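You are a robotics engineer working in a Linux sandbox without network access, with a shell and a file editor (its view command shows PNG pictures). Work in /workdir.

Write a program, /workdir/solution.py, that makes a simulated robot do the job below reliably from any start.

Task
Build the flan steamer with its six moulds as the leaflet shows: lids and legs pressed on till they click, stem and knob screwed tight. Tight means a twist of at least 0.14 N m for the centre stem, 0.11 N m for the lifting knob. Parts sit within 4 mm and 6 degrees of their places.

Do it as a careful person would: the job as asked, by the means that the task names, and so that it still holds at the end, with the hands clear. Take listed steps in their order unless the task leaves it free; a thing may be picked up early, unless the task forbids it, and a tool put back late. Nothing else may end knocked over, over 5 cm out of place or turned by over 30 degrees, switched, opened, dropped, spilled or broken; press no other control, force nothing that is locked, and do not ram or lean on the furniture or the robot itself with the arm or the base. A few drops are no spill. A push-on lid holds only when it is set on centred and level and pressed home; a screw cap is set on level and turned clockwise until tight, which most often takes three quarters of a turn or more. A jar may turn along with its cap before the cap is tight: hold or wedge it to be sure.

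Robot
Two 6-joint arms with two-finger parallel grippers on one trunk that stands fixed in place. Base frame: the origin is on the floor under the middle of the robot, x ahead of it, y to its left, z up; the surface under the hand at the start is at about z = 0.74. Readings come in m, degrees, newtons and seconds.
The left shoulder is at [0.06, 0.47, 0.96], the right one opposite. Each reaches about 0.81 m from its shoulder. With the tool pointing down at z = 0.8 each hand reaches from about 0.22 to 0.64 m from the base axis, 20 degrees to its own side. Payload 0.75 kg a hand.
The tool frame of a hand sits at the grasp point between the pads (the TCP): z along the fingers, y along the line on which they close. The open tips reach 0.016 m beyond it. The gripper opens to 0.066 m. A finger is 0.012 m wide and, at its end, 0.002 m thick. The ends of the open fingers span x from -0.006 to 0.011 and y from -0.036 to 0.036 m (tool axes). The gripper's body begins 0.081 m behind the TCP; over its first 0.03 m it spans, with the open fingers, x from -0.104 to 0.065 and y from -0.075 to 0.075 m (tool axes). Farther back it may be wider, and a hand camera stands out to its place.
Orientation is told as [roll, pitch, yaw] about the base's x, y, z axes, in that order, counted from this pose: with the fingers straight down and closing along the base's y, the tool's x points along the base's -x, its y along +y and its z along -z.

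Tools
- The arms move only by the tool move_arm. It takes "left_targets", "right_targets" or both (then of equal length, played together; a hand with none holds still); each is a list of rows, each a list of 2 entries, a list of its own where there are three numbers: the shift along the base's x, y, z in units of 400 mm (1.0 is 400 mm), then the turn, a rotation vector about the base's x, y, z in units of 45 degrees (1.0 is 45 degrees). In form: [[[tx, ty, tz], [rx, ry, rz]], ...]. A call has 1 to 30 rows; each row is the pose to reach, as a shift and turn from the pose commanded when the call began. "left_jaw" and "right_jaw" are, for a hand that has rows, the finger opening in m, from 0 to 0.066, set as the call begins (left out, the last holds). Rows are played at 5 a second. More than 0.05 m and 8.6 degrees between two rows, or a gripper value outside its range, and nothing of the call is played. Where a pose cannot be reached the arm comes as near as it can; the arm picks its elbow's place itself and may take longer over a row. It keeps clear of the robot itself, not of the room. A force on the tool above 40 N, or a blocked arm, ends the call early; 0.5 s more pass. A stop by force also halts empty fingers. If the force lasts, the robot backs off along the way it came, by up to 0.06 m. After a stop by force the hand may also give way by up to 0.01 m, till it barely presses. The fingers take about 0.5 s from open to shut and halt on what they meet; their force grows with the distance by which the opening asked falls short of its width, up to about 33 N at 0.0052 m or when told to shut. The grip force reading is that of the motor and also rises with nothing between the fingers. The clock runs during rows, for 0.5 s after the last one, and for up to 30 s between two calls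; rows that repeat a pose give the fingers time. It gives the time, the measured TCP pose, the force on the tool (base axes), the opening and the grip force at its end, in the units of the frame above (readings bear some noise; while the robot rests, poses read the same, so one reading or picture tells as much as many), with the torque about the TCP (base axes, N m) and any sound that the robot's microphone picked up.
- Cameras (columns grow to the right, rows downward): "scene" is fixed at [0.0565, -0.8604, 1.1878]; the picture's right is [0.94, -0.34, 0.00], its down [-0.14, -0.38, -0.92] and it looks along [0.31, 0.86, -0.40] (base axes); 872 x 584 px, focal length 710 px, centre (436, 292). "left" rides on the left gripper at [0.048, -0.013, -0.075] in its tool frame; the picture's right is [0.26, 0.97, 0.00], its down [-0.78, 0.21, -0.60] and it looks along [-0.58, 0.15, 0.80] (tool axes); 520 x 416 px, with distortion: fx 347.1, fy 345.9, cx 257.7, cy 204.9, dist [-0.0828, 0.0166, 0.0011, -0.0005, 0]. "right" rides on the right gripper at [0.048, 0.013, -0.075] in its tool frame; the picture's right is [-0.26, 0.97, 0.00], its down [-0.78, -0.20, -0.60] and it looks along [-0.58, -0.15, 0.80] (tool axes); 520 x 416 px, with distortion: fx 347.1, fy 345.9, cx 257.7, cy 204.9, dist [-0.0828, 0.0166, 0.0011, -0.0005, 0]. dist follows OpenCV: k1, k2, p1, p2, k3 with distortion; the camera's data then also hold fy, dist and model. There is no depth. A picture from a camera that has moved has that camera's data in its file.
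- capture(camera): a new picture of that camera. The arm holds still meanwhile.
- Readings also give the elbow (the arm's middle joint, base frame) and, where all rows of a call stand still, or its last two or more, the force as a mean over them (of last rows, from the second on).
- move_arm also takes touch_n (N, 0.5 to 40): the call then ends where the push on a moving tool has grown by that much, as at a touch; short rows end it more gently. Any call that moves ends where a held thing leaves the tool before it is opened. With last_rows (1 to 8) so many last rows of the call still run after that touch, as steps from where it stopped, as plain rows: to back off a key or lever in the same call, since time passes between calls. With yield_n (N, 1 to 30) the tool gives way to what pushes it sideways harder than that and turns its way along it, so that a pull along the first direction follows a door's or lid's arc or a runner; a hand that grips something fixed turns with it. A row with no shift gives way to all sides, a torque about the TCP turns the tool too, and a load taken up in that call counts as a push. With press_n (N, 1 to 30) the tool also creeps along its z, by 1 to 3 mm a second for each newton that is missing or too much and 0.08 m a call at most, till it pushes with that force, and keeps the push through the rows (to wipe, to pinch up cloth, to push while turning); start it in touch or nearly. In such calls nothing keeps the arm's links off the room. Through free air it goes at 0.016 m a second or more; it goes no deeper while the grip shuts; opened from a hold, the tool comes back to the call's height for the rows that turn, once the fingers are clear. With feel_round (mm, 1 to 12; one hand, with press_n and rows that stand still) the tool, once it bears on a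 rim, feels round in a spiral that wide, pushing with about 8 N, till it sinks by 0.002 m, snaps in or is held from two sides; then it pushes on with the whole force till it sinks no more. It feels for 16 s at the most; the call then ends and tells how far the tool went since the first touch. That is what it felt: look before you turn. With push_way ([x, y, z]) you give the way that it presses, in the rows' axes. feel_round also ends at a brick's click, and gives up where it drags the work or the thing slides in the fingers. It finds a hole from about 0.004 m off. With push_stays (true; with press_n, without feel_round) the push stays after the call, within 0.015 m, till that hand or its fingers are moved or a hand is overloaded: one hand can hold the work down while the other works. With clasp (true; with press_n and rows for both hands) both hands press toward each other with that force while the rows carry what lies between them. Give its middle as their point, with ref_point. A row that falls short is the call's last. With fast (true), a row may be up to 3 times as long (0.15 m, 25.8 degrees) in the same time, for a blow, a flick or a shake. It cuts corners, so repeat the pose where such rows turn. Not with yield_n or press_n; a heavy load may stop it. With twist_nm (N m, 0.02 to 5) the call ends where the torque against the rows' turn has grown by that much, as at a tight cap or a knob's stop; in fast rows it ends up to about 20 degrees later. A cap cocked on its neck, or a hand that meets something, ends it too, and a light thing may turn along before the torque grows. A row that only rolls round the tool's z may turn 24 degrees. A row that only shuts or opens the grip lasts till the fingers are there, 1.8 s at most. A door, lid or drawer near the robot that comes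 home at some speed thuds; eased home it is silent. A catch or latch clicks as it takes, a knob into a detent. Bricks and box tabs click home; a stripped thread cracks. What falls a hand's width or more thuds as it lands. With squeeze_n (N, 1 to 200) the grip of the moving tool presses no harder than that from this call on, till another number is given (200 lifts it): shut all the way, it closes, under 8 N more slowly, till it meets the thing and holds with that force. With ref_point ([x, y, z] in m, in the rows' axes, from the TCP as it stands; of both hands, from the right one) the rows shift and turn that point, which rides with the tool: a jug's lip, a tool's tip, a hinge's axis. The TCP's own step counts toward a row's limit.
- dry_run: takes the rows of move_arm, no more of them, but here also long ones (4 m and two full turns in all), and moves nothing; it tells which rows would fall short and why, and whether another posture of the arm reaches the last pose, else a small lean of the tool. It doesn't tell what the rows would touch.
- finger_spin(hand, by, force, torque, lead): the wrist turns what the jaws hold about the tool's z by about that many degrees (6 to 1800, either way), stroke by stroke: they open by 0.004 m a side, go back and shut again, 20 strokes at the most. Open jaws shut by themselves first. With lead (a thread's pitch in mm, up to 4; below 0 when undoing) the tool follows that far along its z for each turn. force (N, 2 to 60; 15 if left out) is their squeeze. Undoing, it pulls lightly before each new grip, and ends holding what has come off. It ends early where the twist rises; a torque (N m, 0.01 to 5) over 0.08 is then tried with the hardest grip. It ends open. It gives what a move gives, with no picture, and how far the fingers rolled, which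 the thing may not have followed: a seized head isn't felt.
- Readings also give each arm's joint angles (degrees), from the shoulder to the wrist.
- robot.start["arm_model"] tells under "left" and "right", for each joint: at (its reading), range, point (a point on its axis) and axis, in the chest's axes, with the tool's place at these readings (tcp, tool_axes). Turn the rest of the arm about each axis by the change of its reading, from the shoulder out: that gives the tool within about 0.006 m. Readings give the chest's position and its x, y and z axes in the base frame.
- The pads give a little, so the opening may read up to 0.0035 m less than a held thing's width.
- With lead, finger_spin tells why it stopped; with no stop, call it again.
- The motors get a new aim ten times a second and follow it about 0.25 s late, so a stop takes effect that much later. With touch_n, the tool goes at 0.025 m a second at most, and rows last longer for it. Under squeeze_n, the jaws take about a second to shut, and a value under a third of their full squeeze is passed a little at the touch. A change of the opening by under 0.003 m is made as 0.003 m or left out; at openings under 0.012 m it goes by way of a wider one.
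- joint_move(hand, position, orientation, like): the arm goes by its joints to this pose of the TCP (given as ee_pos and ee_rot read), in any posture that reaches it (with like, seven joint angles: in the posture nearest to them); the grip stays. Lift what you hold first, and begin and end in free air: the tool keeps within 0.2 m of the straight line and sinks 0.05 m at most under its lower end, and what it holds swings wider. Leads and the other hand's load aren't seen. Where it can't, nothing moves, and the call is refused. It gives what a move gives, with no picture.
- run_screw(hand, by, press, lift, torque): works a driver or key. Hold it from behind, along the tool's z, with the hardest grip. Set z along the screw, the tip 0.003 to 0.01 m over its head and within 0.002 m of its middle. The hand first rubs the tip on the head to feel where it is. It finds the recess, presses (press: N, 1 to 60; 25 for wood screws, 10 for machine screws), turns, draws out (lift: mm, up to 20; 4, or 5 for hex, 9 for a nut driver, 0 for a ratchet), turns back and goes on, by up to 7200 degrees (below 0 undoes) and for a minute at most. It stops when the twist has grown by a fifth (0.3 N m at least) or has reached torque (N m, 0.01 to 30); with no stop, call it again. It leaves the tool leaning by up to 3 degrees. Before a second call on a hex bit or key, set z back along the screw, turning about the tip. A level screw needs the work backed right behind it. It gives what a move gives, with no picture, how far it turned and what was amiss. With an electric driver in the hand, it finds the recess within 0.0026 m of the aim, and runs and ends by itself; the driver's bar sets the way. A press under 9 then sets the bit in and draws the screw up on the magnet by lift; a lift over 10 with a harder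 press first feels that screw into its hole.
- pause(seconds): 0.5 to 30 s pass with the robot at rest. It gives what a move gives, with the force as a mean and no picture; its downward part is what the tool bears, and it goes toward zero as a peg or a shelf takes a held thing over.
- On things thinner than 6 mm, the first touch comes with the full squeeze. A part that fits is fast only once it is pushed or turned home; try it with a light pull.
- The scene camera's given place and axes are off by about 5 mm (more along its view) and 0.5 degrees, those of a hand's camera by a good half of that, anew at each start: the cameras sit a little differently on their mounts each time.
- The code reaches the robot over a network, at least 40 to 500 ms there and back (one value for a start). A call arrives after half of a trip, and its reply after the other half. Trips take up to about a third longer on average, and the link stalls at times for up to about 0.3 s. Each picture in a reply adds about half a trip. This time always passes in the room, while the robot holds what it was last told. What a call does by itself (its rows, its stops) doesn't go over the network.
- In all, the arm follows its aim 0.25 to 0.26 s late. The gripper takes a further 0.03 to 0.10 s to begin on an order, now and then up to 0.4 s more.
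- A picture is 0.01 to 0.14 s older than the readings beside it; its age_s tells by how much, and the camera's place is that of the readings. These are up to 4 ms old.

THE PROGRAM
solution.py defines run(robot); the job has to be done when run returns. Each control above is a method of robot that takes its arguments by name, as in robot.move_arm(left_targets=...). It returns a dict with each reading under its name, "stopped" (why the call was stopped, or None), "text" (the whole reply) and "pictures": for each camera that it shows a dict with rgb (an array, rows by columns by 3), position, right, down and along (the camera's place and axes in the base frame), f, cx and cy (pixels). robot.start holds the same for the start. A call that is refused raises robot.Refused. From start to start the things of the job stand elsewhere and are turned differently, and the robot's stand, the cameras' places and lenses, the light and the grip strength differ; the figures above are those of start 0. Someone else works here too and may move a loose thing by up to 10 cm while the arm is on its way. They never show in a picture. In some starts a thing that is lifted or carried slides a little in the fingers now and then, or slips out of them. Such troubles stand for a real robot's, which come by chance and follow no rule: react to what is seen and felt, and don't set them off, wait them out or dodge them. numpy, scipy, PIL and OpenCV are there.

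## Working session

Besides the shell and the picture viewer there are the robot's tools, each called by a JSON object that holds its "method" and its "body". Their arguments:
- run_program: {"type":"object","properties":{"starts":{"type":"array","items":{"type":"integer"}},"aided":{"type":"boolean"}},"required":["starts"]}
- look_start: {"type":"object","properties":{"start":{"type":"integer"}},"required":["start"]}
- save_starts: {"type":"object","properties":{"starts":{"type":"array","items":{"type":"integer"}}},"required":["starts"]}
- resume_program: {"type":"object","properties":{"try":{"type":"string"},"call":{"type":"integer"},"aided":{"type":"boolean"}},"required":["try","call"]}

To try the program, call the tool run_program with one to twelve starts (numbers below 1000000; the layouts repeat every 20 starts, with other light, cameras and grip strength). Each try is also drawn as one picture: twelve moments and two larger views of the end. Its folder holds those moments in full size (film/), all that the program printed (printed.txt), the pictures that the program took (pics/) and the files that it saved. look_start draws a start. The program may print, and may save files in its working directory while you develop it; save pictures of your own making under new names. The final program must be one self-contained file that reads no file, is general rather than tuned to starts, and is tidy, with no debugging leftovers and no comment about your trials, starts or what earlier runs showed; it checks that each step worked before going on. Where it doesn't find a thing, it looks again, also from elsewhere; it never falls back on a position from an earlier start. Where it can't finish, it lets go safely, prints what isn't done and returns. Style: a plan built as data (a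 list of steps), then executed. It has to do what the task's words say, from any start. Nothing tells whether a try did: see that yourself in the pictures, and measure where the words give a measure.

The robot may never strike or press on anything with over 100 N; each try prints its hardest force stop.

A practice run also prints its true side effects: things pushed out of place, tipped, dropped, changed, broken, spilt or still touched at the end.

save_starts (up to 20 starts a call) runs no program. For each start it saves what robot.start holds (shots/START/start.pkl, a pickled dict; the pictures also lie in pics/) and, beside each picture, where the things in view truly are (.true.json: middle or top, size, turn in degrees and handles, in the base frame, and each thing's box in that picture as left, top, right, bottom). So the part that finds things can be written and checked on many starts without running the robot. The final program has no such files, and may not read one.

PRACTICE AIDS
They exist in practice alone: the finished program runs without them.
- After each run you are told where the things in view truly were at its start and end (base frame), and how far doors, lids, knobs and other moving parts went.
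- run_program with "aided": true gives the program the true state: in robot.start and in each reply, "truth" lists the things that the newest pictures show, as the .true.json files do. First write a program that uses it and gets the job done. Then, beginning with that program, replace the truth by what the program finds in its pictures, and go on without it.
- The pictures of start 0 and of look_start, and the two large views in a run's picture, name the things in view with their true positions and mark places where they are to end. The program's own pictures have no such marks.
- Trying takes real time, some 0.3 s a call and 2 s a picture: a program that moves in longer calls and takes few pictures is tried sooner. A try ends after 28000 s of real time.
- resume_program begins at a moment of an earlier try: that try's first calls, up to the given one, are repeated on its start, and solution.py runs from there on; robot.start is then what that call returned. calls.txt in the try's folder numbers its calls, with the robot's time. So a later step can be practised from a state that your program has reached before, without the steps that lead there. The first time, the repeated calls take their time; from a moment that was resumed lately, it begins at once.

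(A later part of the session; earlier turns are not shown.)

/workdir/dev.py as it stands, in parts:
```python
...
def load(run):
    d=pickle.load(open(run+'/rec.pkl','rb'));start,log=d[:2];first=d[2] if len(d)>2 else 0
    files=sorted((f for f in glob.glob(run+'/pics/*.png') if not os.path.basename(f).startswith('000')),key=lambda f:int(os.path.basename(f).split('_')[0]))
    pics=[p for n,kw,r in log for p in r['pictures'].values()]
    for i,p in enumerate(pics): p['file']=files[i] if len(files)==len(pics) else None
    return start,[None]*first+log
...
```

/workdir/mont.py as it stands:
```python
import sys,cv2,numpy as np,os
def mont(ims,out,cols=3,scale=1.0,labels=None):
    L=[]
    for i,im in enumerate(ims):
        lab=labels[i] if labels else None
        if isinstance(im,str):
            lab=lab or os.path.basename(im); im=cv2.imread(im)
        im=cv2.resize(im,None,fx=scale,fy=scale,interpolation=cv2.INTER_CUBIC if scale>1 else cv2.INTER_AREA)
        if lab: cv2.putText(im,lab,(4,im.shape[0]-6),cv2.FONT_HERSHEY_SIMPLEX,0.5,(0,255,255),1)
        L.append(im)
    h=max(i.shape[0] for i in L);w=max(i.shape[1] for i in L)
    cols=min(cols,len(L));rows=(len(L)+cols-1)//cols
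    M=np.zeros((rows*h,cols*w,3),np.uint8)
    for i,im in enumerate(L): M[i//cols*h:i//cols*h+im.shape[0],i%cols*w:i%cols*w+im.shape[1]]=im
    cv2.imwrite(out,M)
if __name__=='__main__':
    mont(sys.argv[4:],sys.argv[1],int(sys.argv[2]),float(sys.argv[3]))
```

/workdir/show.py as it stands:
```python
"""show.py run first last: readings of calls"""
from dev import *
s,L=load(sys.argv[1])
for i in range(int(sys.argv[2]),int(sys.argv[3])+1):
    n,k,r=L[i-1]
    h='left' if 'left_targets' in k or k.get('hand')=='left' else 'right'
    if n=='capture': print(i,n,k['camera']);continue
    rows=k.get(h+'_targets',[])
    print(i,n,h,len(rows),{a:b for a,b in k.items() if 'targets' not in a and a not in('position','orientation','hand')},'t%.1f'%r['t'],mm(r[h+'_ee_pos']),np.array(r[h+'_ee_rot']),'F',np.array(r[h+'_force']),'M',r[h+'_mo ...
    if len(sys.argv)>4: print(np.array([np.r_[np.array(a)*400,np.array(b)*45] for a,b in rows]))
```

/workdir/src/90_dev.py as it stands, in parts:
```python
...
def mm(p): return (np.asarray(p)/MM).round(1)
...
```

```bash
cd /workdir; cat src/20_shapes.py | sed -n 1,124p
```

```text
# ---------------------------------------------------------------- shapes of the parts

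def slices(profile):
    """Radii and heights of discs, at most 15 mm apart, that together bound a turned body."""
    found = {}
    for a, b in zip(profile, profile[1:]):
        for r, z in np.linspace(a[:2], b[:2], 2 + int(abs(b[1] - a[1]) / 15)):
            found[round(z)] = max(r, found.get(round(z), 0))
    return [(r, z) for z, r in found.items() if r > 0]


class Shape:
    """A part made of turned bodies and flat bars, given in mm with the origin under its middle.

    A body is (x, y, profile). The profile runs from the bottom up the outside and down the inside
    as (radius, height, weight); the weight says how well that corner shows as an edge.
    A bar is (bearing, from radius, to radius, half width, bottom, top). An octagon is (radius, height).
    """

    def __init__(self, bodies, bars=(), octagons=()):
        self.octagons = MM * np.array(octagons)
        self.circles = np.array([(x * MM, y * MM, r * MM, z * MM, w)
                                 for x, y, profile in bodies for r, z, w in profile if w])
        self.bands = MM * np.array([(x, y, a[0], a[1], b[0], b[1] + 0.01 * (a[1] == b[1]))
                                    for x, y, profile in bodies for a, b in zip(profile, profile[1:])])
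        self.discs = MM * np.array([(x, y, z, r) for x, y, profile in bodies for r, z in slices(profile)])
        self.bars = [(rot_z(bar[0]), *(MM * np.array(bar[1:]))) for bar in bars]
        self.radius = (norm(self.bands[:, :2]) + self.bands[:, [2, 4]].max(1)).max()
        self.height = self.bands[:, [3, 5]].max()

    def edges(self, eye, step):
        """Points, tangents and weights of the edges seen from eye, hidden ones included."""
        found = []

        def add_line(a, b, weight):
            n = max(2, int(norm(b - a) / step))
            along = (np.arange(n)[:, None] + 0.5) / n
            found.append((a + along * (b - a), np.tile((b - a) / norm(b - a), (n, 1)), np.full(n, weight)))

        for x, y, r, z, weight in self.circles:
            n = max(10, int(2 * np.pi * r / step))
            a = np.arange(n) * 2 * np.pi / n
            found.append((np.c_[x + r * np.cos(a), y + r * np.sin(a), np.full(n, z)],
                          np.c_[-np.sin(a), np.cos(a), np.zeros(n)], np.full(n, weight)))
        for x, y, r0, z0, r1, z1 in self.bands:
            if z1 - z0 < 4 * MM:
                continue
            cosine = (r0 + (r1 - r0) * (eye[2] - z0) / (z1 - z0)) / norm(eye[:2] - (x, y))
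            for sign in (-1, 1) if abs(cosine) < 0.97 else ():
                out = rot_z(bearing(eye[:2] - (x, y)) + sign * np.arccos(cosine))[:, 0]
                add_line((x, y, z0) + out * r0, (x, y, z1) + out * r1, 1.0)
        for turn, start, end, half, _, top in self.bars:
            for y in (-half, half):
                add_line(turn @ (start, y, top), turn @ (end, y, top), 1.0)
        for (r, z), k in itertools.product(self.octagons, range(8)):
            add_line(rot_z((k - 0.5) * 45 * DEG) @ (r, 0, z), rot_z((k + 0.5) * 45 * DEG) @ (r, 0, z), 1.0)
        return [np.concatenate(column) for column in zip(*found)]

    def hides(self, points, eye, skip=0.8 * MM):
        """Which of the points this part hides from eye."""
        ray = eye - points
        ray /= norm(ray)[:, None]
        ray[np.abs(ray[:, 2]) < 1e-6, 2] = 1e-6
        x, y, r0, z0, r1, z1 = self.bands.T[:, :, None]
        t0, t1 = (z0 - points[:, 2]) / ray[:, 2], (z1 - points[:, 2]) / ray[:, 2]
        near, far = np.maximum(np.minimum(t0, t1), skip), np.maximum(t0, t1)
        slope = (r1 - r0) / (z1 - z0)
        dx, dy, r, dr = points[:, 0] - x, points[:, 1] - y, r0 + slope * (points[:, 2] - z0), slope * ray[:, 2]
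        a = ray[:, 0] ** 2 + ray[:, 1] ** 2 - dr ** 2 + 1e-12
        b = dx * ray[:, 0] + dy * ray[:, 1] - r * dr
        gaps = np.array([np.hypot(dx + t * ray[:, 0], dy + t * ray[:, 1]) - (r + t * dr)
                         for t in (near, far, np.clip(-b / a, near, far))])
        hidden = ((far > near) & (gaps.min(0) < -0.02 * MM) & (gaps.max(0) > -0.02 * MM)).any(0)
        for turn, _, end, half, bottom, top in self.bars:
            for z in (bottom, top):
                t = (z - points[:, 2]) / ray[:, 2]
                hit = (points + t[:, None] * ray) @ turn
                hidden |= (t > skip) & (hit[:, 0] > 0) & (hit[:, 0] < end) & (np.abs(hit[:, 1]) < half)
        return hidden


SPOKES = [k * 120 * DEG for k in range(3)]
PEGS = [rot_z(a) @ (68, 0, 0) for a in SPOKES]
SEATS = [rot_z(a) @ (-52, 0, 0) for a in SPOKES]


def spider(z, hub, spoke_end):
    """The base or the shelf: three seats and three spokes whose underside lies at z."""
    seat = [(0, z, 0), (26, z, 0.4), (26.1, z + 10, 1), (24, z + 10, 0), (23, z + 9, 0.4),
            (23, z + 3.6, 0.7), (0, z + 3.6, 0)]
    bodies = [(0, 0, hub)] + [(*p[:2], spoke_end) for p in PEGS] + [(*p[:2], seat) for p in SEATS]
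    bars = [(a, 13, 60, 5, z, z + 3) for a in SPOKES] + [(a + np.pi, 13, 26, 5, z, z + 3) for a in SPOKES]
    return Shape(bodies, bars)


SHAPES = {
    "base": spider(10, [(0, 10, 0), (12, 10, 0), (12, 13, 0), (2.9, 13, 0.6), (2.9, 26, 0), (2, 27, 0.3), (0, 27, 0)],
                   [(0, 0, 0), (7.8, 0, 0), (7.8, 10, 0), (9, 10, 0), (9.1, 13, 1), (2.9, 13, 0.6), (2.9, 21, 0.3),
                    (2, 22, 0), (0, 22, 0)]),
    "shelf": spider(0, [(6.5, 0, 0), (11, 0, 0), (11, 3, 0.3), (11, 24, 1), (8, 24, 0), (6.5, 22.6, 0.7), (6.5, 0, 0)],
                    [(3.5, 0, 0), (9, 0, 0.5), (9, 6, 1), (5, 6, 0.4), (3.5, 4.3, 0.6), (3.5, 0, 0)]),
    "mould": Shape([(0, 0, [(0, 0, 0), (20, 0, 0), (21.7, 3, 0.4), (27, 35, 0), (27.1, 42, 1), (24.2, 42, 1),
                            (19.2, 4.5, 0.4), (0, 4.5, 0)])]),
    "lid": Shape([(0, 0, [(0, 0, 0), (30.5, 0, 0.8), (30.5, 8, 1), (8.5, 10, 0.5), (9, 20.5, 0.6), (7.5, 22, 0),
                          (0, 22, 0)])]),
    "leg": Shape([(0, 0, [(0, 0, 0), (7, 0, 1), (7, 68, 1), (2.9, 68, 0.4), (2.9, 76, 0.3), (2, 77, 0), (0, 77, 0)])]),
    "stem": Shape([(0, 0, [(0, 0, 0), (6, 0, 1), (6, 92, 0), (11.8, 92, 1), (11.8, 144, 1), (2.8, 144, 0.4),
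                           (2.8, 154, 0.3), (0, 154, 0)])]),
    "knob": Shape([(0, 0, [(0, 0, 0), (10.5, 0, 0.5), (10.5, 14.5, 0), (18.4, 14.5, 0), (18.4, 18, 0), (18.4, 21, 0),
                           (18.4, 24, 0), (0, 28, 0)])], octagons=[(20, 14.5), (20, 24)]),
}


# Corners of the near and the far finger as the right camera sees them, in mm from the pad's plane:
# the first four are its outline round the tip, the rest its mount.
FINGERS = MM * np.array([
    [(15.7, 14.3, -16.1), (9.2, 0.1, 16.6), (-1.5, 0.2, 17.2), (-20.6, 5.3, -41.4),
     (24, 8, -39), (26, 30, -40), (16, 36, -53), (-10, 30, -60), (-22, 4, -60)],
    [(15.3, -13.3, -15.3), (8.8, 0.4, 16.5), (-1.7, 0.1, 17.1), (-17.8, -3.3, -35.2),
     (20, -1, -35), (22, -32, -33), (17, -40, -42), (-10, -30, -70), (-22, -2, -70)]])
PAD_MIDDLE = 3 * MM
TIP = 17 * MM
```

```bash
cd /workdir; ls runs/031_start58/v0{35,36}*.jpg; python mont.py tmp/m.png 3 1 runs/031_start58/v0341.jpg runs/031_start58/v0343.jpg runs/031_start58/v0350.jpg runs/031_start58/v0352.jpg runs/031_start58/v0360.jpg runs/031_start58/v0390.jpg; awk '/===== put_on stem/{f=1} f' runs/031_start58/log.txt | grep -v "sight stem\|sight base" | sed -n 14,140p | cut -c1-150
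```

```text
runs/031_start58/v0350.jpg
runs/031_start58/v0352.jpg
runs/031_start58/v0360.jpg
runs/031_start58/v0362.jpg
 421  942s   settled [-0.1  0.7  1.8] q [54 44 40  3 79 -3]
 431  975s   settled [-1.   1.   1.6] q [54 44 40  3 79 -3]
 441 1008s   settled [-1.2 -0.   0.9] q [54 43 42  3 78 -3]
 448 1036s   settled [-0.1 -0.1  1.2] q [54 45 39  3 79 -3]
 456 1066s   settled [0.1 0.5 1.4] q [54 44 40  3 78 -3]
 465 1097s   settled [-0.4  0.3  1.3] q [54 43 41  3 78 -3]
put_on stem: the stem does not go in
 468 1113s  set_down [ 440. -294.  744.]
 475 1133s take stem right [ 455.9 -284.3  743.8] yaw 30 lean 20
 481 1143s   settled [-0.2  0.6 -0.8] q [ 23  14 113   6  37  -8]
 482 1144s   closed 22.4
 483 1146s  insert [404.8  41.7 753.5] yaw 30 lean 20
 487 1154s   settled [-0.3  0.1  0.2] q [54 44 40  3 78 -3]
 491 1165s   settled [ 0.2  0.1 -1. ] q [54 44 40  3 79 -3]
 497 1179s   settled [-0.  -0.  -0.6] q [54 43 42  3 78 -3]
 506 1196s   settled [0.  0.3 0.3] q [54 45 39  3 79 -3]
 514 1212s   settled [0.3 0.5 1.3] q [54 45 39  3 79 -3]
 524 1231s   settled [2.5 2.2 1.6] q [54 44 40  3 78 -3]
put_on stem: the stem does not go in
 527 1241s  insert [404.7  41.6 753.5] yaw 59 lean 20
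 531 1246s   settled [0.1 0.3 0.4] q [54 45 39  3 79 -3]
 535 1256s   settled [-0.5 -0.3  0.4] q [54 44 41  3 78 -3]
 543 1273s   settled [ 0.4 -0.5  0.8] q [54 43 41  3 78 -3]
 553 1292s   settled [ 0.4 -0.1 -0.7] q [54 45 39  3 79 -3]
 563 1311s   settled [ 1.7 -0.4  0.5] q [54 45 38  3 80 -3]
 573 1330s   settled [-0.3 -0.6  2.1] q [54 44 40  3 79 -3]
put_on stem: the stem does not go in
 576 1340s  set_down [ 440. -294.  744.]
 583 1352s take stem right [ 440.2 -293.1  743.8] yaw 30 lean 20
 587 1359s   settled [-0.3  0.6  0.5] q [ 22  11 116   5  36  -8]
 588 1361s   closed 22.4
 589 1363s  insert [404.8  42.1 753.6] yaw 30 lean 20
 597 1377s   settled [ 0.3 -0.1 -0.2] q [54 44 41  3 78 -3]
 604 1392s   settled [-0.1 -0.4  0.7] q [54 44 40  3 79 -3]
 609 1404s   settled [-0.5 -0.1 -0.7] q [54 43 42  3 78 -3]
 614 1415s   settled [-0.   0.3 -0.4] q [54 45 38  3 80 -3]
 624 1434s   settled [0.9 1.2 4.8] q [54 44 39  3 80 -4]
 629 1446s   settled [-0.5 -0.2 -0.8] q [54 44 40  3 79 -3]
put_on stem: the stem does not go in
 632 1456s  insert [404.9  41.8 753.5] yaw 59 lean 20
 636 1461s   settled [ 0.5 -0.  -0.3] q [54 45 39  3 80 -3]
 646 1480s   settled [ 0.2 -0.9  0.1] q [54 44 40  3 79 -4]
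 651 1492s   settled [-0.1 -0.3 -1.3] q [54 44 41  3 79 -3]
 656 1504s   settled [ 0.   0.6 -0.9] q [54 46 37  3 80 -3]
 661 1515s   settled [-0.3 -0.4  0.3] q [54 45 38  3 81 -3]
 671 1534s   settled [-0.7 -1.  -0.4] q [54 46 37  3 81 -3]
put_on stem: the stem does not go in
 674 1544s  set_down [ 440. -294.  744.]
 681 1557s take stem right [ 443.1 -291.7  743.9] yaw 30 lean 20
 685 1563s   settled [-0.  -1.  -0.3] q [ 22  11 116   6  36  -9]
 686 1565s   closed 22.4
 687 1567s  insert [405.4  42.4 754. ] yaw 30 lean 20
  #688 move_arm STOP stopped in row 6 (right hand): the held thing left the tool; the commanded pose is now the measured one stopped in row 6 (right h
put_on stem: a part slipped out
 691 1574s SEARCH stem [ 459.9 -250.3  813.3]
 694 1579s take stem right [ 442.  -295.8  743.9] yaw 30 lean 20
 701 1592s   settled [0.4 0.5 0.9] q [ 22  11 116   6  36  -9]
 702 1593s   closed 22.4
 703 1595s  insert [405.4  42.4 754. ] yaw 30 lean 20
 710 1608s   settled [-0.5 -0.4 -0.5] q [54 44 39  3 79 -3]
 714 1618s   settled [-0.1 -0.4  1.5] q [54 44 39  3 79 -3]
 724 1637s   settled [ 0.6  0.7 -0.4] q [54 44 40  3 79 -3]
 734 1658s   settled [ 0.1 -0.4  0.9] q [54 47 35  4 82 -4]
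 743 1676s   settled [ 0.5 -0.2 -0.9] q [53 46 37  4 81 -4]
 748 1688s   settled [-0.1 -0.6 -1.3] q [53 46 37  4 81 -4]
put_on stem: the stem does not go in
 751 1698s  set_down [ 440. -294.  744.]
 758 1710s take stem right [ 441.7 -292.7  743.8] yaw 30 lean 20
 762 1717s   settled [-0.7  0.6 -0.2] q [ 22  11 116   6  36  -8]
 763 1719s   closed 22.4
 764 1721s  insert [406.5  40.1 753.7] yaw 30 lean 20
 768 1728s   settled [-0.3 -0.4 -0.3] q [53 43 42  5 78 -5]
 778 1750s   settled [0.  0.2 0.5] q [53 45 54  5 64 -5]
 782 1759s   settled [-0.3  0.1 -1.1] q [53 45 54  4 64 -5]
 785 1770s   in [-0.7  1.2  4. ] tilt 0.7 push 0.5
 789 1775s   seated [-0.1  0.3  0.6]
 789 1775s ===== tighten stem cpu 436
 794 1791s    roll 0 q6 -122 twist 0.03 push 0 z 926.6
 800 1801s   settled [-0.1  0.9 -1.3] q [ -53   45   54    2   79 -121]
 801 1802s   closed 22.7
 802 1804s    bear 9 push 18.0 [403.6  42.5 885.8]
 803 1811s    roll 281 q6 159 twist 0.04 push 18 z 885.0
 807 1819s    roll -315 q6 -154 twist -0.00 push -1 z 886.1
 811 1825s   settled [0.3 0.2 0.3] q [ -53   45   54    2   79 -156]
 812 1826s   closed 22.4
 813 1827s    bear 9 push 16.1 [402.9  41.8 886.8]
 814 1834s    roll 316 q6 159 twist 0.06 push 16 z 885.7
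 818 1842s    roll -315 q6 -155 twist 0.01 push -2 z 884.4
 819 1844s   settled [0.2 0.6 0. ] q [ -53   44   55    2   78 -155]
 820 1845s   closed 22.7
 821 1846s    bear 9 push 15.4 [402.8  42.5 885.7]
 822 1853s    roll 315 q6 159 twist 0.02 push 10 z 884.6
 826 1861s    roll -315 q6 -155 twist 0.01 push -0 z 883.6
 827 1863s   settled [ 0.  -0.1 -0.8] q [ -53   45   54    2   79 -156]
 828 1864s   closed 22.4
 829 1865s    bear 9 push 13.5 [402.9  41.4 884.8]
 830 1872s    roll 316 q6 160 twist 0.05 push 16 z 883.4
 834 1880s    roll -315 q6 -154 twist -0.02 push -2 z 881.3
 840 1889s   settled [ 0.1 -0.3 -1.5] q [ -53   45   55    2   78 -155]
 841 1890s   closed 22.7
 842 1892s    bear 9 push 18.6 [402.4  41.5 883.4]
  #843 move_arm STOP stopped in row 22 (left hand): the torque grew by the amount asked; the commanded pose is now the measured one stopped in row 22 
 844 1898s    roll 315 q6 60 twist 0.08 push 0 z 882.6
 845 1899s    bear 9 push 13.3 [402.3  45.  882.2]
 846 1901s    roll 2 q6 61 twist 0.22 push 16 z 882.2
 847 1902s    roll 2 q6 63 twist 0.26 push 17 z 882.2
 848 1904s    roll 2 q6 64 twist 0.21 push 11 z 882.2
 849 1905s    roll 2 q6 67 twist 0.26 push 11 z 882.2
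 850 1907s    roll 2 q6 69 twist 0.07 push 17 z 882.1
 851 1908s    roll 2 q6 71 twist 0.13 push 9 z 882.1
 852 1910s    roll 2 q6 73 twist 0.21 push 11 z 882.1
 853 1911s    roll 2 q6 75 twist 0.26 push 14 z 881.9
 854 1912s    roll 2 q6 77 twist 0.24 push 15 z 881.8
 855 1914s    roll 2 q6 79 twist 0.26 push 14 z 881.7
 856 1916s    roll 2 q6 81 twist 0.27 push 14 z 881.6
 857 1917s    roll 2 q6 82 twist 0.22 push 15 z 881.6
 858 1918s    roll 2 q6 85 twist 0.29 push 13 z 881.6
 859 1920s    roll 2 q6 87 twist 0.30 push 12 z 881.6
 860 1921s    roll 2 q6 89 twist 0.32 push 17 z 881.4
 861 1923s    roll 2 q6 90 twist 0.31 push 16 z 881.1
 862 1924s    roll 2 q6 92 twist 0.41 push 12 z 881.0
 865 1929s ===== put_on mould cpu 441
 865 1929s take mould left [588.8 454.2 743.8] yaw 0 lean 12
 869 1941s    sight mould 1 s3.0 0.91 [588.9 454.3 743.5]
 871 1944s    sight mould 1 s0.7 0.83 [589.2 454.3 743.4]
 871 1944s   settled [ 0.2 -0.3 -0.3] q [-4 41 82  2 43  3]
 872 1946s   closed 51.8
```

View /workdir/tmp/m.png

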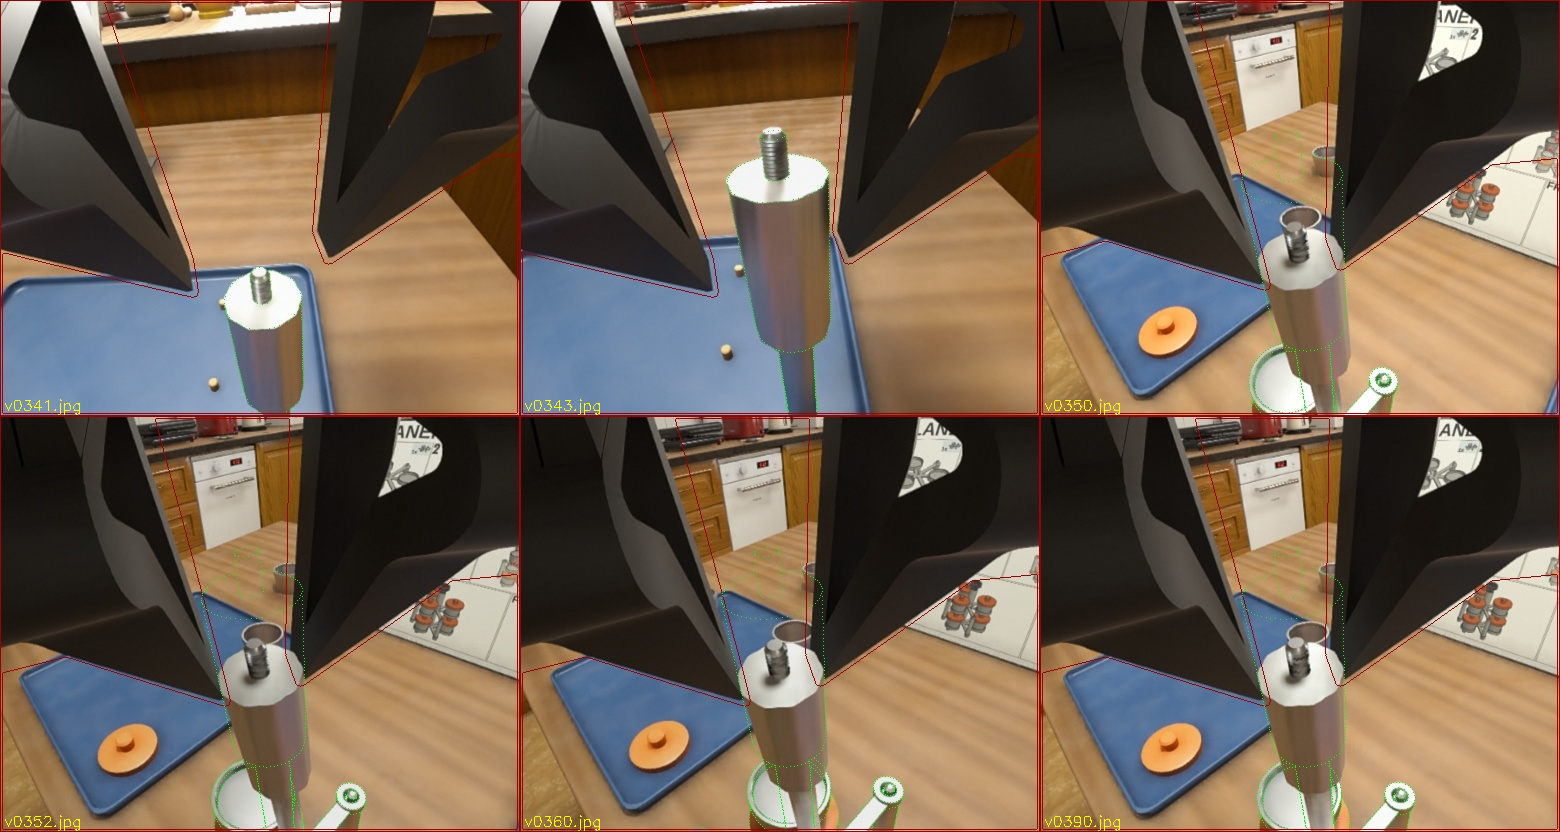

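```bash
cd /workdir; ls runs/031_start58/v0{48,59,70,76,77,78}*.jpg | xargs -n1 basename | tr '\n' ' '; python show.py 031_start58 345 352 | cut -c1-200; awk '/===== put_on stem/{f=1} f' runs/031_start58/log.txt | grep "sight stem" | awk '$1>480 && $1<530 || $1>590 && $1<615 || $1>700 && $1<730 || $1>760 && $1<790' | cut -c1-80
```

```text
v0485.jpg v0487.jpg v0489.jpg v0591.jpg v0593.jpg v0599.jpg v0705.jpg v0707.jpg v0760.jpg v0762.jpg v0766.jpg v0768.jpg v0770.jpg v0772.jpg v0780.jpg v0782.jpg v0784.jpg v0789.jpg  485 1151s    sight stem 1 s0.1 0.66 [ 44.9  -0.7 120.8]
 487 1154s    sight stem 1 s0.1 0.66 [ 45.1  -0.7 120.8]
 489 1162s    sight stem 1 s0.1 0.69 [ 45.1  -0.7 120.8]
 491 1165s    sight stem 1 s0.1 0.68 [ 45.2  -0.7 120.7]
 493 1172s    sight stem 1 s0.1 0.70 [ 45.2  -0.6 120.8]
 495 1175s    sight stem 1 s0.1 0.69 [ 45.2  -0.5 120.8]
 499 1185s    sight stem 1 s0.1 0.71 [ 45.1  -0.4 120.8]
 501 1188s    sight stem 1 s0.1 0.64 [ 45.1  -0.3 120.9]
 508 1202s    sight stem 1 s0.1 0.68 [ 44.9  -0.2 121. ]
 510 1205s    sight stem 1 s0.1 0.66 [ 44.8  -0.2 121. ]
 516 1218s    sight stem 1 s0.1 0.71 [ 44.8  -0.1 121. ]
 518 1221s    sight stem 1 s0.1 0.69 [ 44.8  -0.1 120.9]
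 526 1238s    sight stem 1 s0.1 0.61 [ 44.8  -0.1 120.9]
 529 1243s    sight stem 1 s0.1 0.65 [ 44.8  -0.1 120.8]
 591 1368s    sight stem 1 s0.1 0.70 [ 44.4  -0.2 121.9]
 593 1371s    sight stem 1 s0.1 0.71 [ 44.5  -0.2 121.8]
 599 1384s    sight stem 1 s0.1 0.71 [ 44.5  -0.2 121.9]
 601 1386s    sight stem 1 s0.1 0.72 [ 44.5  -0.1 121.9]
 606 1398s    sight stem 1 s0.1 0.74 [ 44.5  -0.1 121.9]
 608 1401s    sight stem 1 s0.1 0.72 [ 44.4  -0.2 121.9]
 611 1410s    sight stem 1 s0.1 0.72 [ 44.4  -0.1 122. ]
 613 1413s    sight stem 1 s0.1 0.71 [ 44.3  -0.1 122. ]
 705 1600s    sight stem 1 s0.1 0.71 [ 47.2  -0.6 122. ]
 707 1603s    sight stem 1 s0.1 0.72 [ 47.2  -0.6 121.9]
 712 1615s    sight stem 1 s0.1 0.62 [ 47.   -0.4 122.1]
 714 1618s    sight stem 1 s0.1 0.70 [ 46.9  -0.3 122.2]
 716 1625s    sight stem 1 s0.1 0.69 [ 46.7  -0.2 122.2]
 718 1628s    sight stem 1 s0.1 0.71 [ 46.6  -0.1 122.3]
 726 1644s    sight stem 1 s0.1 0.52 [ 46.5   0.1 122.4]
 726 1644s    sight stem 1 s3.0 0.73 [ 44.2   0.4 123. ]
 728 1649s    sight stem 1 s0.1 0.70 [ 44.3   0.4 123. ]
 762 1717s    sight stem 1 s0.7 0.77 [ 441.5 -292.8  743.9]
 766 1725s    sight stem 1 s0.1 0.72 [ 44.7  -0.4 121.1]
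 768 1728s    sight stem 1 s0.1 0.73 [ 44.8  -0.4 121. ]
 770 1736s    sight stem 1 s0.1 0.65 [ 44.7  -0.2 121.2]
 772 1740s    sight stem 1 s0.1 0.66 [ 44.6  -0.2 121.2]
 780 1756s    sight stem 1 s0.1 0.62 [ 44.6  -0.2 121.1]
 782 1759s    sight stem 1 s0.1 0.64 [ 44.6  -0.2 121. ]
 784 1767s    sight stem 1 s0.1 0.71 [ 44.6  -0.2 120.9]
 789 1775s    sight stem 1 s0.0 0.77 [-0.3  0.2 18.4]Traceback (most recent call last):
  File "/workdir/show.py", line 3, in <module>
    s,L=load(sys.argv[1])
        ~~~~^^^^^^^^^^^^^
  File "/workdir/dev.py", line 5, in load
    d=pickle.load(open(run+'/rec.pkl','rb'));start,log=d[:2];first=d[2] if len(d)>2 else 0
                  ~~~~^^^^^^^^^^^^^^^^^^^^^
FileNotFoundError: [Errno 2] No such file or directory: '031_start58/rec.pkl'
```

```bash
cd /workdir; cat show.py; python show.py runs/031_start58 345 352 | cut -c1-200; R=runs/031_start58; python mont.py tmp/m.png 3 1 $R/v0485.jpg $R/v0487.jpg $R/v0489.jpg $R/v0593.jpg $R/v0768.jpg $R/v0770.jpg
```

```text
"""show.py run first last: readings of calls"""
from dev import *
s,L=load(sys.argv[1])
for i in range(int(sys.argv[2]),int(sys.argv[3])+1):
    n,k,r=L[i-1]
    h='left' if 'left_targets' in k or k.get('hand')=='left' else 'right'
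    if n=='capture': print(i,n,k['camera']);continue
    rows=k.get(h+'_targets',[])
    print(i,n,h,len(rows),{a:b for a,b in k.items() if 'targets' not in a and a not in('position','orientation','hand')},'t%.1f'%r['t'],mm(r[h+'_ee_pos']),np.array(r[h+'_ee_rot']),'F',np.array(r[h+'_force']),'M',r[h+'_moment'],'w%.1f'%(r[h+'_grip_width']/MM),'q',np.array(r[h+'_joint angles']).round().astype(int)[[0,1,3,4,5,6]])
    if len(sys.argv)>4: print(np.array([np.r_[np.array(a)*400,np.array(b)*45] for a,b in rows]))
345 move_arm right 3 {} t700.7 [ 526.7 -322.8  869.6] [  1.7 -16.8  11.4] F [-0.7  0.5 -4.1] M [-0.03, -0.05, 0.0] w40.0 q [18 23 97  0 43  6]
346 move_arm right 3 {} t702.2 [ 528.1 -322.1  871.5] [  1.6 -17.1  11.3] F [-7.6 -2.9  1.6] M [-0.05, 0.14, -0.05] w40.0 q [18 23 97  0 43  6]
347 move_arm right 2 {'right_jaw': 0.0} t703.5 [ 528.4 -321.9  871.7] [  1.7 -17.   11.1] F [-3.3 -0.2 -0.2] M [0.12, -0.22, 0.03] w22.4 q [18 23 97  0 43  6]
348 move_arm right 5 {} t705.4 [ 527.4 -321.9  897.3] [  1.7 -16.9  11. ] F [ 0.1 -0.3 -5.5] M [0.09, -0.2, 0.04] w22.4 q [18 21 95  0 47  6]
349 move_arm right 20 {} t710.3 [414.8  22.8 991.2] [  1.9 -16.7  56.5] F [ -6.5 -12.6  -4.6] M [-0.1, -0.23, 0.03] w22.4 q [53 45 34  3 84 -3]
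350 capture right
351 move_arm right 5 {} t720.0 [413.9  26.1 982.6] [  1.9 -17.7  56.2] F [10.3 12.3  3.3] M [-0.25, -0.1, 0.01] w22.4 q [54 44 38  3 80 -3]
352 capture right
```

View /workdir/tmp/m.png

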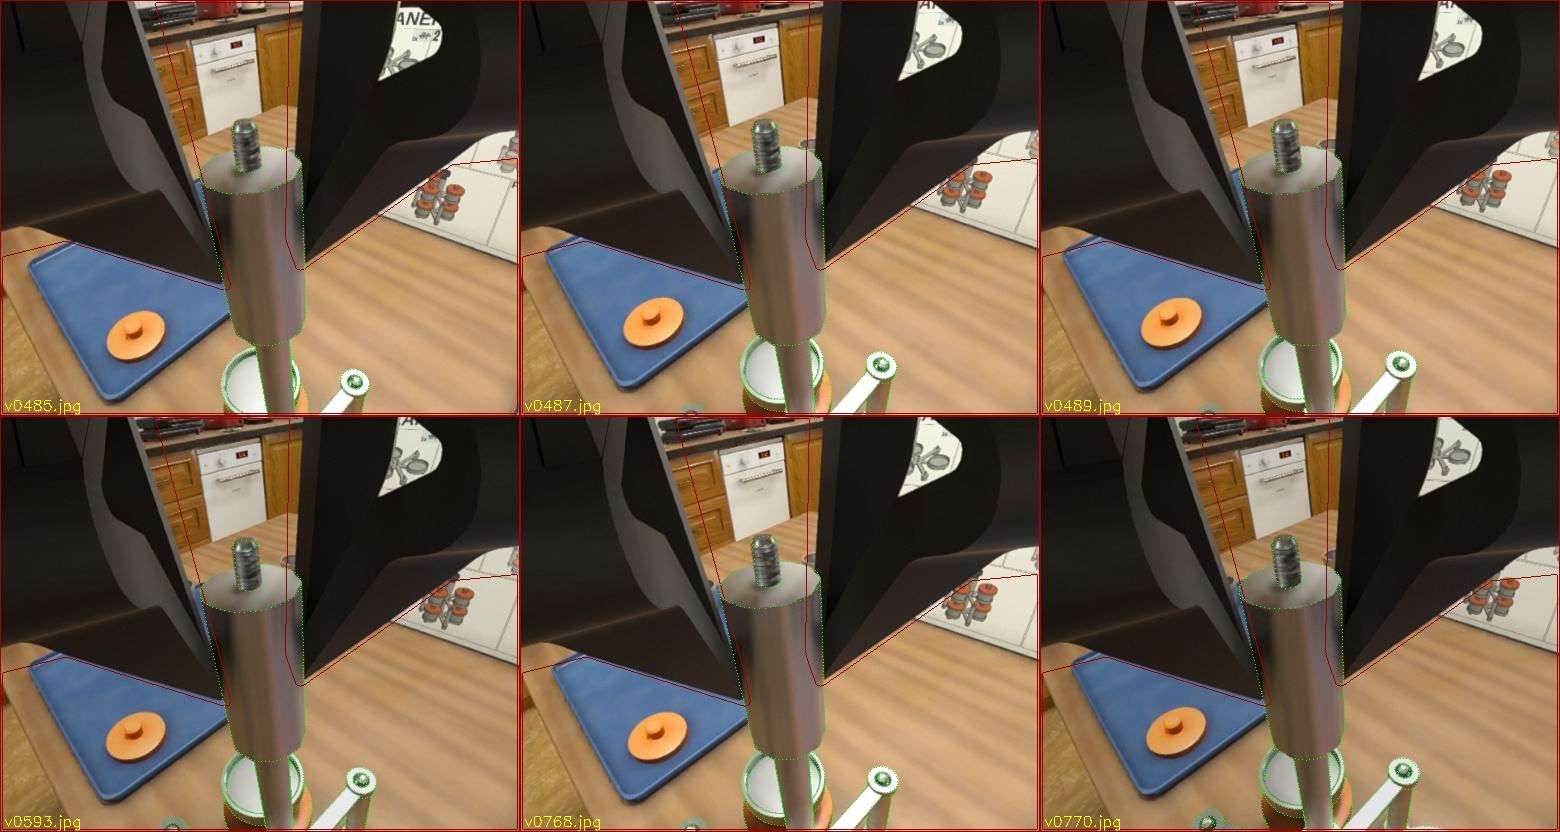

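```bash
cd /workdir; cat dev.py; cat > t1.py <<'E'
from dev import *
s,L=load('runs/'+sys.argv[1])
for i in range(int(sys.argv[2]),int(sys.argv[3])+1):
    n,k,r=L[i-1]
    if n!='capture': continue
    T=r.get('truth') or []
    if i==int(sys.argv[2]) or len(sys.argv)>5: print([t for t in T if 'stem' in str(t.get('name'))])
    print(i,[(t['name'][:10],mm(t.get('middle',t.get('top'))).tolist()) for t in T if any(w in t['name'] for w in sys.argv[4].split(','))])
E
python t1.py 031_start58 485 495 stem,base,shelf | cut -c1-600
```

```text
import glob,pickle,sys,time,json,os
for f in sorted(glob.glob('/workdir/src/*.py')): exec(compile(open(f).read(),f,'exec'))
from mont import mont
def load(run):
    d=pickle.load(open(run+'/rec.pkl','rb'));start,log=d[:2];first=d[2] if len(d)>2 else 0
    files=sorted((f for f in glob.glob(run+'/pics/*.png') if not os.path.basename(f).startswith('000')),key=lambda f:int(os.path.basename(f).split('_')[0]))
    pics=[p for n,kw,r in log for p in r['pictures'].values()]
    for i,p in enumerate(pics): p['file']=files[i] if len(files)==len(pics) else None
    return start,[None]*first+log
def unpack(r):
    return {**r,'pictures':{c:{**p,'rgb':cv2.imread(p['file'])[...,::-1].copy() if p['file'] else cv2.imdecode(p['rgb'],1)} for c,p in r['pictures'].items()}}
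def truth(s):
    T={};K={'steamer base':'base','pudding mould':'mould','mould lid':'lid','steamer shelf':'shelf','shelf leg':'leg'}
    for f in glob.glob('/workdir/shots/%d/pics/*.true.json'%(s%20)):
        for t in json.load(open(f))['things']: T[tuple(t['centre'])]=(K.get(t['name'],t['name']),np.array(t['centre']),t['yaw'])
    T=list(T.values());l=max([t[1] for t in T if t[0]=='leg'],key=lambda p:p[0])
    return T+[('leg',l+(-.07,0,0),0),('stem',l+(-.12,-.045,0),0),('knob',l+(-.141,.017,0),0)]
class Replay:
    """Gives the recorded replies in order."""
    class Refused(Exception): pass
    def __init__(s,run,n=0): s.start,s.log=load(run);s.i=n
    def __getattr__(s,name):
        def call(**kw):
            if s.i>=len(s.log) or s.log[s.i][0]!=name: raise KeyboardInterrupt('replay parts at %d'%s.i)
            s.i+=1;return unpack(s.log[s.i-1][2])
        return call
def state(run,n):
    Dev.saving=False;Dev.robot=Recorder(Replay(run,n));return load_state('%s/state%d.pkl'%(run,n),Dev.robot)
[]Traceback (most recent call last):
  File "/workdir/t1.py", line 8, in <module>
    print(i,[(t['name'][:10],mm(t.get('middle',t.get('top'))).tolist()) for t in T if any(w in t['name'] for w in sys.argv[4].split(','))])
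                             ~~^^^^^^^^^^^^^^^^^^^^^^^^^^^^^^
  File "/workdir/src/90_dev.py", line 63, in mm
    def mm(p): return (np.asarray(p)/MM).round(1)
                       ~~~~~~~~~~~~~^~~
TypeError: unsupported operand type(s) for /: 'NoneType' and 'float'
```

```bash
cd /workdir; cat > t1.py <<'E'
from dev import *
s,L=load('runs/'+sys.argv[1])
for i in range(int(sys.argv[2]),int(sys.argv[3])+1):
    n,k,r=L[i-1]
    if n!='capture': continue
    T=r.get('truth') or []
    if i==int(sys.argv[2]): print([t['name'] for t in T],T[:1])
    print(i,[(t['name'][:10],mm(t['centre']).tolist(),t.get('size')) for t in T if any(w in t['name'] for w in sys.argv[4].split(','))])
E
python t1.py 031_start58 485 495 stem,base,shelf | cut -c1-900
```

```text
['steamer base', 'pudding mould', 'pudding mould', 'pudding mould', 'pudding mould', 'pudding mould', 'pudding mould', 'steamer shelf', 'mould lid', 'mould lid', 'mould lid', 'mould lid', 'mould lid', 'mould lid', 'shelf leg', 'shelf leg'] [{'name': 'steamer base', 'centre': [0.405, 0.036, 0.753], 'size': [0.142, 0.155, 0.027], 'yaw': -92.0, 'tilt': 0, 'foot_top_z': [0.74, 0.767]}]
485 [('steamer ba', [405.0, 36.0, 753.0], [0.142, 0.155, 0.027]), ('steamer sh', [404.0, 37.0, 833.0], [0.142, 0.155, 0.024]), ('shelf leg', [369.0, -21.0, 792.0], [0.014, 0.014, 0.077]), ('shelf leg', [373.0, 96.0, 792.0], [0.014, 0.014, 0.077])]
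487 [('steamer ba', [405.0, 36.0, 753.0], [0.142, 0.155, 0.027]), ('steamer sh', [404.0, 37.0, 833.0], [0.142, 0.155, 0.024]), ('shelf leg', [369.0, -21.0, 792.0], [0.014, 0.014, 0.077]), ('shelf leg', [373.0, 96.0, 792.0], [0.014, 0.014, 0.077])]
489 [('steamer ba', [405.0, 36.0, 753.0], [0.142, 0.155, 0.027]), ('steamer sh', [404.0, 37.0, 833.0], [0.142, 0.155, 0.024]), ('shelf leg', [369.0, -21.0, 792.0], [0.014, 0.014, 0.077]), ('shelf leg', [373.0, 96.0, 792.0], [0.014, 0.014, 0.077])]
491 [('steamer ba', [405.0, 36.0, 753.0], [0.142, 0.155, 0.027]), ('steamer sh', [404.0, 37.0, 833.0], [0.142, 0.155, 0.024]), ('shelf leg', [369.0, -21.0, 792.0], [0.014, 0.014, 0.077]), ('shelf leg', [373.0, 96.0, 792.0], [0.014, 0.014, 0.077])]
493 [('steamer ba', [405.0, 36.0, 753.0], [0.142, 0.155, 0.027]), ('steamer sh', [404.0, 37.0, 833.0], [0.142, 0.155, 0.024]), ('shelf leg', [369.0, -21.0, 792.0], [0.014, 0.014, 0.077]), ('shelf leg', [373.0, 96.0, 792.0], [0.014, 0.014, 0.077])]
495 [('steamer ba', [405.0, 36.0, 753.0], [0.142, 0.155, 0.027]), ('steamer sh', [404.0, 37.0, 833.0], [0.142, 0.155, 0.024]), ('shelf leg', [369.0, -21.0, 792.0], [0.014, 0.014, 0.077]), ('shelf leg', [373.0, 96.0, 792.0], [0.014, 0.014, 0.077])]
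```

```bash
cd /workdir; python show.py runs/031_start58 484 526 | grep -v capture | cut -c1-170;  python show.py runs/031_start58 765 785 | grep -v capture | cut -c1-170; for s in 24 26 32 34 36 38 42 43 47 48 57 58; do echo -n "$s: "; awk '/===== put_on stem/{f=1} /===== tighten stem/{f=0} f' runs/031_start$s/log.txt | grep "insert\|settled" | awk '/insert/{printf "\n   %s %s: ", $(NF-1),$NF} /settled/{printf "."}'; echo; done
```

```text
484 move_arm right 19 {} t1150.9 [410.7  26.5 993.1] [  2.5 -17.3  56.1] F [ -9.7 -13.8  -6.2] M [0.14, -0.05, -0.02] w22.4 q [54 45 35  3 83 -3]
486 move_arm right 5 {} t1154.0 [409.2  28.1 973.1] [  2.6 -17.2  56.4] F [10.9 14.7  2.7] M [-0.14, 0.08, -0.02] w22.4 q [54 44 40  3 78 -3]
488 move_arm right 29 {} t1161.9 [409.9  28.1 970.1] [  2.5 -17.5  56.1] F [ 8.7 12.   1.9] M [-0.12, 0.15, 0.01] w22.4 q [54 44 42  3 77 -3]
490 move_arm right 3 {} t1164.6 [409.7  28.4 972. ] [  2.5 -17.2  56.2] F [-10.8 -12.5  -4.3] M [0.08, -0.08, -0.01] w22.4 q [54 44 40  3 78 -3]
492 move_arm right 29 {} t1172.4 [409.7  28.7 969.1] [  2.5 -17.4  56.2] F [ 9.  11.8  3.2] M [-0.27, 0.17, -0.03] w22.4 q [54 44 42  3 77 -3]
494 move_arm right 3 {} t1175.0 [409.7  28.2 973. ] [  2.4 -17.3  56.3] F [-10.2 -13.3  -4.1] M [0.08, -0.09, -0.03] w22.4 q [54 44 41  3 78 -3]
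496 move_arm right 3 {} t1177.5 [408.5  27.1 972.2] [  2.6 -17.2  56.2] F [ 9.1 13.   2.1] M [-0.1, 0.01, -0.04] w22.4 q [54 43 42  3 78 -3]
497 move_arm right 2 {} t1178.8 [409.4  26.4 972.4] [  2.6 -17.3  56.2] F [10.4 14.5  2.7] M [-0.15, 0.05, -0.03] w22.4 q [54 43 42  3 78 -3]
498 move_arm right 28 {} t1185.2 [408.2  27.  966.8] [  2.3 -17.6  56.5] F [ 7.7 11.2  0.3] M [-0.1, 0.08, 0.01] w22.4 q [54 43 44  3 76 -3]
500 move_arm right 3 {} t1187.7 [409.5  26.4 973.6] [  2.5 -16.9  56.3] F [ -8.7 -13.4  -4.7] M [0.09, -0.15, -0.01] w22.4 q [54 44 40  3 79 -3]
502 move_arm right 3 {} t1190.2 [409.4  28.9 972. ] [  2.5 -16.8  56.5] F [ -9.4 -12.9  -3.8] M [-0.01, 0.11, -0.01] w22.4 q [54 45 39  3 80 -3]
503 move_arm right 2 {} t1191.6 [412.4  31.3 972.8] [  2.1 -17.4  56.4] F [-7.  -7.5 -2.6] M [0.1, -0.11, -0.02] w22.4 q [54 46 38  3 80 -3]
504 move_arm right 3 {} t1193.0 [412.3  30.3 972.2] [  2.2 -17.2  56.4] F [10.3 14.2  1.7] M [0.02, -0.03, 0.0] w22.4 q [54 45 38  3 80 -3]
505 move_arm right 3 {} t1194.5 [411.8  30.6 972.6] [  2.3 -17.2  56.7] F [ 6.1  8.8 -1.1] M [0.1, -0.11, -0.03] w22.4 q [54 45 38  3 80 -3]
506 move_arm right 3 {} t1196.0 [411.2  29.8 973.3] [  2.4 -17.2  56.3] F [10.7 15.5  2.5] M [-0.09, 0.14, 0.04] w22.4 q [54 45 38  3 80 -3]
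507 move_arm right 28 {} t1202.5 [411.2  30.  972.3] [  2.4 -17.9  56.4] F [ 0.5  1.9 -2. ] M [-0.07, -0.04, 0.0] w22.4 q [54 44 41  3 78 -3]
509 move_arm right 3 {} t1204.9 [410.7  28.8 973.7] [  2.3 -17.1  56.5] F [ -9.9 -11.8  -4.9] M [0.13, -0.03, 0.01] w22.4 q [54 45 39  3 80 -3]
511 move_arm right 3 {} t1207.4 [411.5  28.4 973.9] [  2.4 -17.1  56.5] F [ 0.3  0.6 -4.2] M [0.1, -0.1, -0.03] w22.4 q [54 45 39  3 80 -3]
512 move_arm right 3 {} t1208.9 [412.3  27.5 976.4] [  2.4 -17.1  56.5] F [ 2.7  2.8 -2.6] M [-0.08, 0.04, -0.01] w22.4 q [54 45 38  3 80 -3]
513 move_arm right 3 {} t1210.3 [412.3  27.7 974.5] [  2.4 -17.1  56.5] F [11.1 14.1  2.6] M [-0.13, 0.09, 0.0] w22.4 q [54 45 39  3 79 -3]
514 move_arm right 3 {} t1211.8 [411.8  27.8 974.3] [  2.4 -17.1  56.5] F [10.2 14.4  2.5] M [-0.14, 0.11, 0.01] w22.4 q [54 44 39  3 79 -3]
515 move_arm right 29 {} t1218.5 [410.1  27.9 970.2] [  2.5 -17.9  56.4] F [ 9.6 10.8  3.7] M [-0.29, 0.2, 0.01] w22.4 q [54 43 43  3 76 -3]
517 move_arm right 3 {} t1221.0 [408.7  27.8 975.5] [  2.2 -17.   56.5] F [ -8.6 -12.9  -5.4] M [0.14, -0.07, -0.01] w22.4 q [54 44 40  3 79 -3]
519 move_arm right 3 {} t1223.5 [408.8  28.9 975.7] [  2.5 -17.6  56.4] F [ 9.3 15.1  2.9] M [-0.17, 0.08, 0.04] w22.4 q [54 44 40  3 78 -3]
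520 move_arm right 3 {} t1225.0 [408.6  29.2 974.5] [  2.1 -17.4  56.6] F [-4.8 -7.4 -2.6] M [0.06, 0.04, 0.0] w22.4 q [54 44 40  3 79 -3]
521 move_arm right 3 {} t1226.5 [407.5  29.1 971.4] [  2.5 -17.2  56.4] F [ 7.4  8.5 11.8] M [-0.26, 0.18, -0.01] w22.4 q [54 44 41  3 78 -3]
522 move_arm right 3 {} t1227.9 [407.5  29.1 971.7] [  2.5 -17.   56.4] F [ -9.2 -12.9  -4.1] M [0.09, -0.09, -0.03] w22.4 q [54 44 40  3 79 -3]
523 move_arm right 3 {} t1229.4 [409.5  28.9 974.9] [  2.1 -17.4  56.5] F [ 3.2  3.7 -2.1] M [-0.12, 0.15, 0.03] w22.4 q [54 44 40  3 79 -3]
524 move_arm right 3 {} t1230.9 [410.4  29.9 974.4] [  2.1 -17.8  56.5] F [7.1 9.4 1. ] M [0.09, -0.08, -0.01] w22.4 q [54 44 40  3 78 -3]
525 move_arm right 29 {} t1237.5 [408.4  28.3 969.9] [  2.3 -17.5  56.5] F [ 8.4 11.8  2.5] M [-0.09, 0.14, 0.01] w22.4 q [54 43 42  3 77 -3]
765 move_arm right 18 {} t1725.2 [412.8  24.4 991.1] [  3.1 -17.2  57.3] F [ -9.6 -12.9  -5.3] M [0.09, -0.06, 0.01] w22.4 q [53 45 36  4 83 -5]
767 move_arm right 5 {} t1728.3 [411.1  25.3 972.6] [  3.7 -17.4  56.9] F [11.  15.   2.5] M [-0.19, 0.09, -0.01] w22.4 q [53 43 42  5 78 -5]
769 move_arm right 28 {} t1735.8 [410.6  24.1 964.4] [  3.9 -17.7  56.9] F [ 9.8 13.7  1.7] M [-0.16, 0.05, 0.0] w22.4 q [53 42 45  5 75 -5]
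771 move_arm right 11 {} t1739.9 [411.3  25.1 898.5] [  3.9 -18.   56.6] F [0.8 2.4 2.1] M [-0.15, 0.08, 0.0] w22.4 q [53 44 56  6 63 -6]
773 move_arm right 3 {} t1742.5 [411.5  26.3 896.3] [  3.4 -17.2  56.3] F [ -8.5 -12.7  -1.5] M [0.16, -0.08, -0.01] w22.4 q [53 45 54  5 65 -5]
774 move_arm right 3 {} t1744.0 [411.   26.2 894.1] [  3.2 -17.4  56.8] F [ 8.9 12.8 -1. ] M [-0.2, 0.09, 0.02] w22.4 q [53 44 55  5 64 -5]
775 move_arm right 3 {} t1745.5 [411.2  26.2 895. ] [  3.2 -17.2  56.5] F [-9.3 -9.8 -1.8] M [0.13, -0.11, 0.02] w22.4 q [53 45 54  5 64 -5]
776 move_arm right 3 {} t1746.9 [411.3  25.9 894. ] [  3.5 -17.2  56.5] F [ 0.6  1.7 -3.7] M [0.08, -0.07, 0.01] w22.4 q [53 45 54  5 64 -5]
777 move_arm right 3 {} t1748.4 [411.4  26.3 894.6] [  3.4 -17.3  56.5] F [-1.2 -2.  -4.5] M [0.05, 0.06, 0.02] w22.4 q [53 45 54  5 64 -5]
778 move_arm right 2 {} t1749.6 [411.7  26.5 895.6] [  3.3 -17.5  56.6] F [ 3.9  4.7 -3. ] M [-0.17, 0.19, 0.02] w22.4 q [53 45 54  5 64 -5]
779 move_arm right 29 {} t1756.4 [412.3  27.7 893.5] [  3.3 -18.   56.6] F [ 4.3  4.2 13.7] M [-0.3, 0.12, 0.04] w22.4 q [53 45 55  5 63 -5]
781 move_arm right 3 {} t1759.0 [411.1  27.1 894.1] [  3.1 -17.1  56.6] F [ -7.8 -10.3  -2.7] M [0.2, -0.08, -0.02] w22.4 q [53 45 54  4 64 -5]
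783 move_arm right 29 {} t1766.9 [410.3  27.6 883.7] [  2.9 -16.9  57. ] F [-4.5 -4.6  1.4] M [-0.14, -0.17, 0.02] w22.4 q [54 46 55  4 63 -5]
785 move_arm right 4 {} t1769.8 [410.3  27.6 883.4] [  3.  -17.4  57.2] F [ 7.3 11.2  0.5] M [-0.34, 0.15, -0.03] w22.4 q [54 45 56  5 62 -6]
24: .
   lean -0: .......
26: .
   lean 0: ......
   lean 0: .......
   lean 0: ...
32: .
   lean 0: ...
34: .
   lean -0: ..
36: .
   lean 0: ......
38: .
   lean 20: .....
42: .
   lean -0: ..
43: .
   lean 0: ..
47: .
   lean -1: ..
48: .
   lean 12: ......
   lean 10: .......
   lean 12: ......
   lean 10: .......
57: .
   lean 8: ....
58: .
   lean 20: ......
   lean 21: .......
   lean 20: ......
   lean 20: .......
   lean 20: ......
   lean 20: .......
   lean 20: .
   lean 20: .......
   lean 20: ...
```

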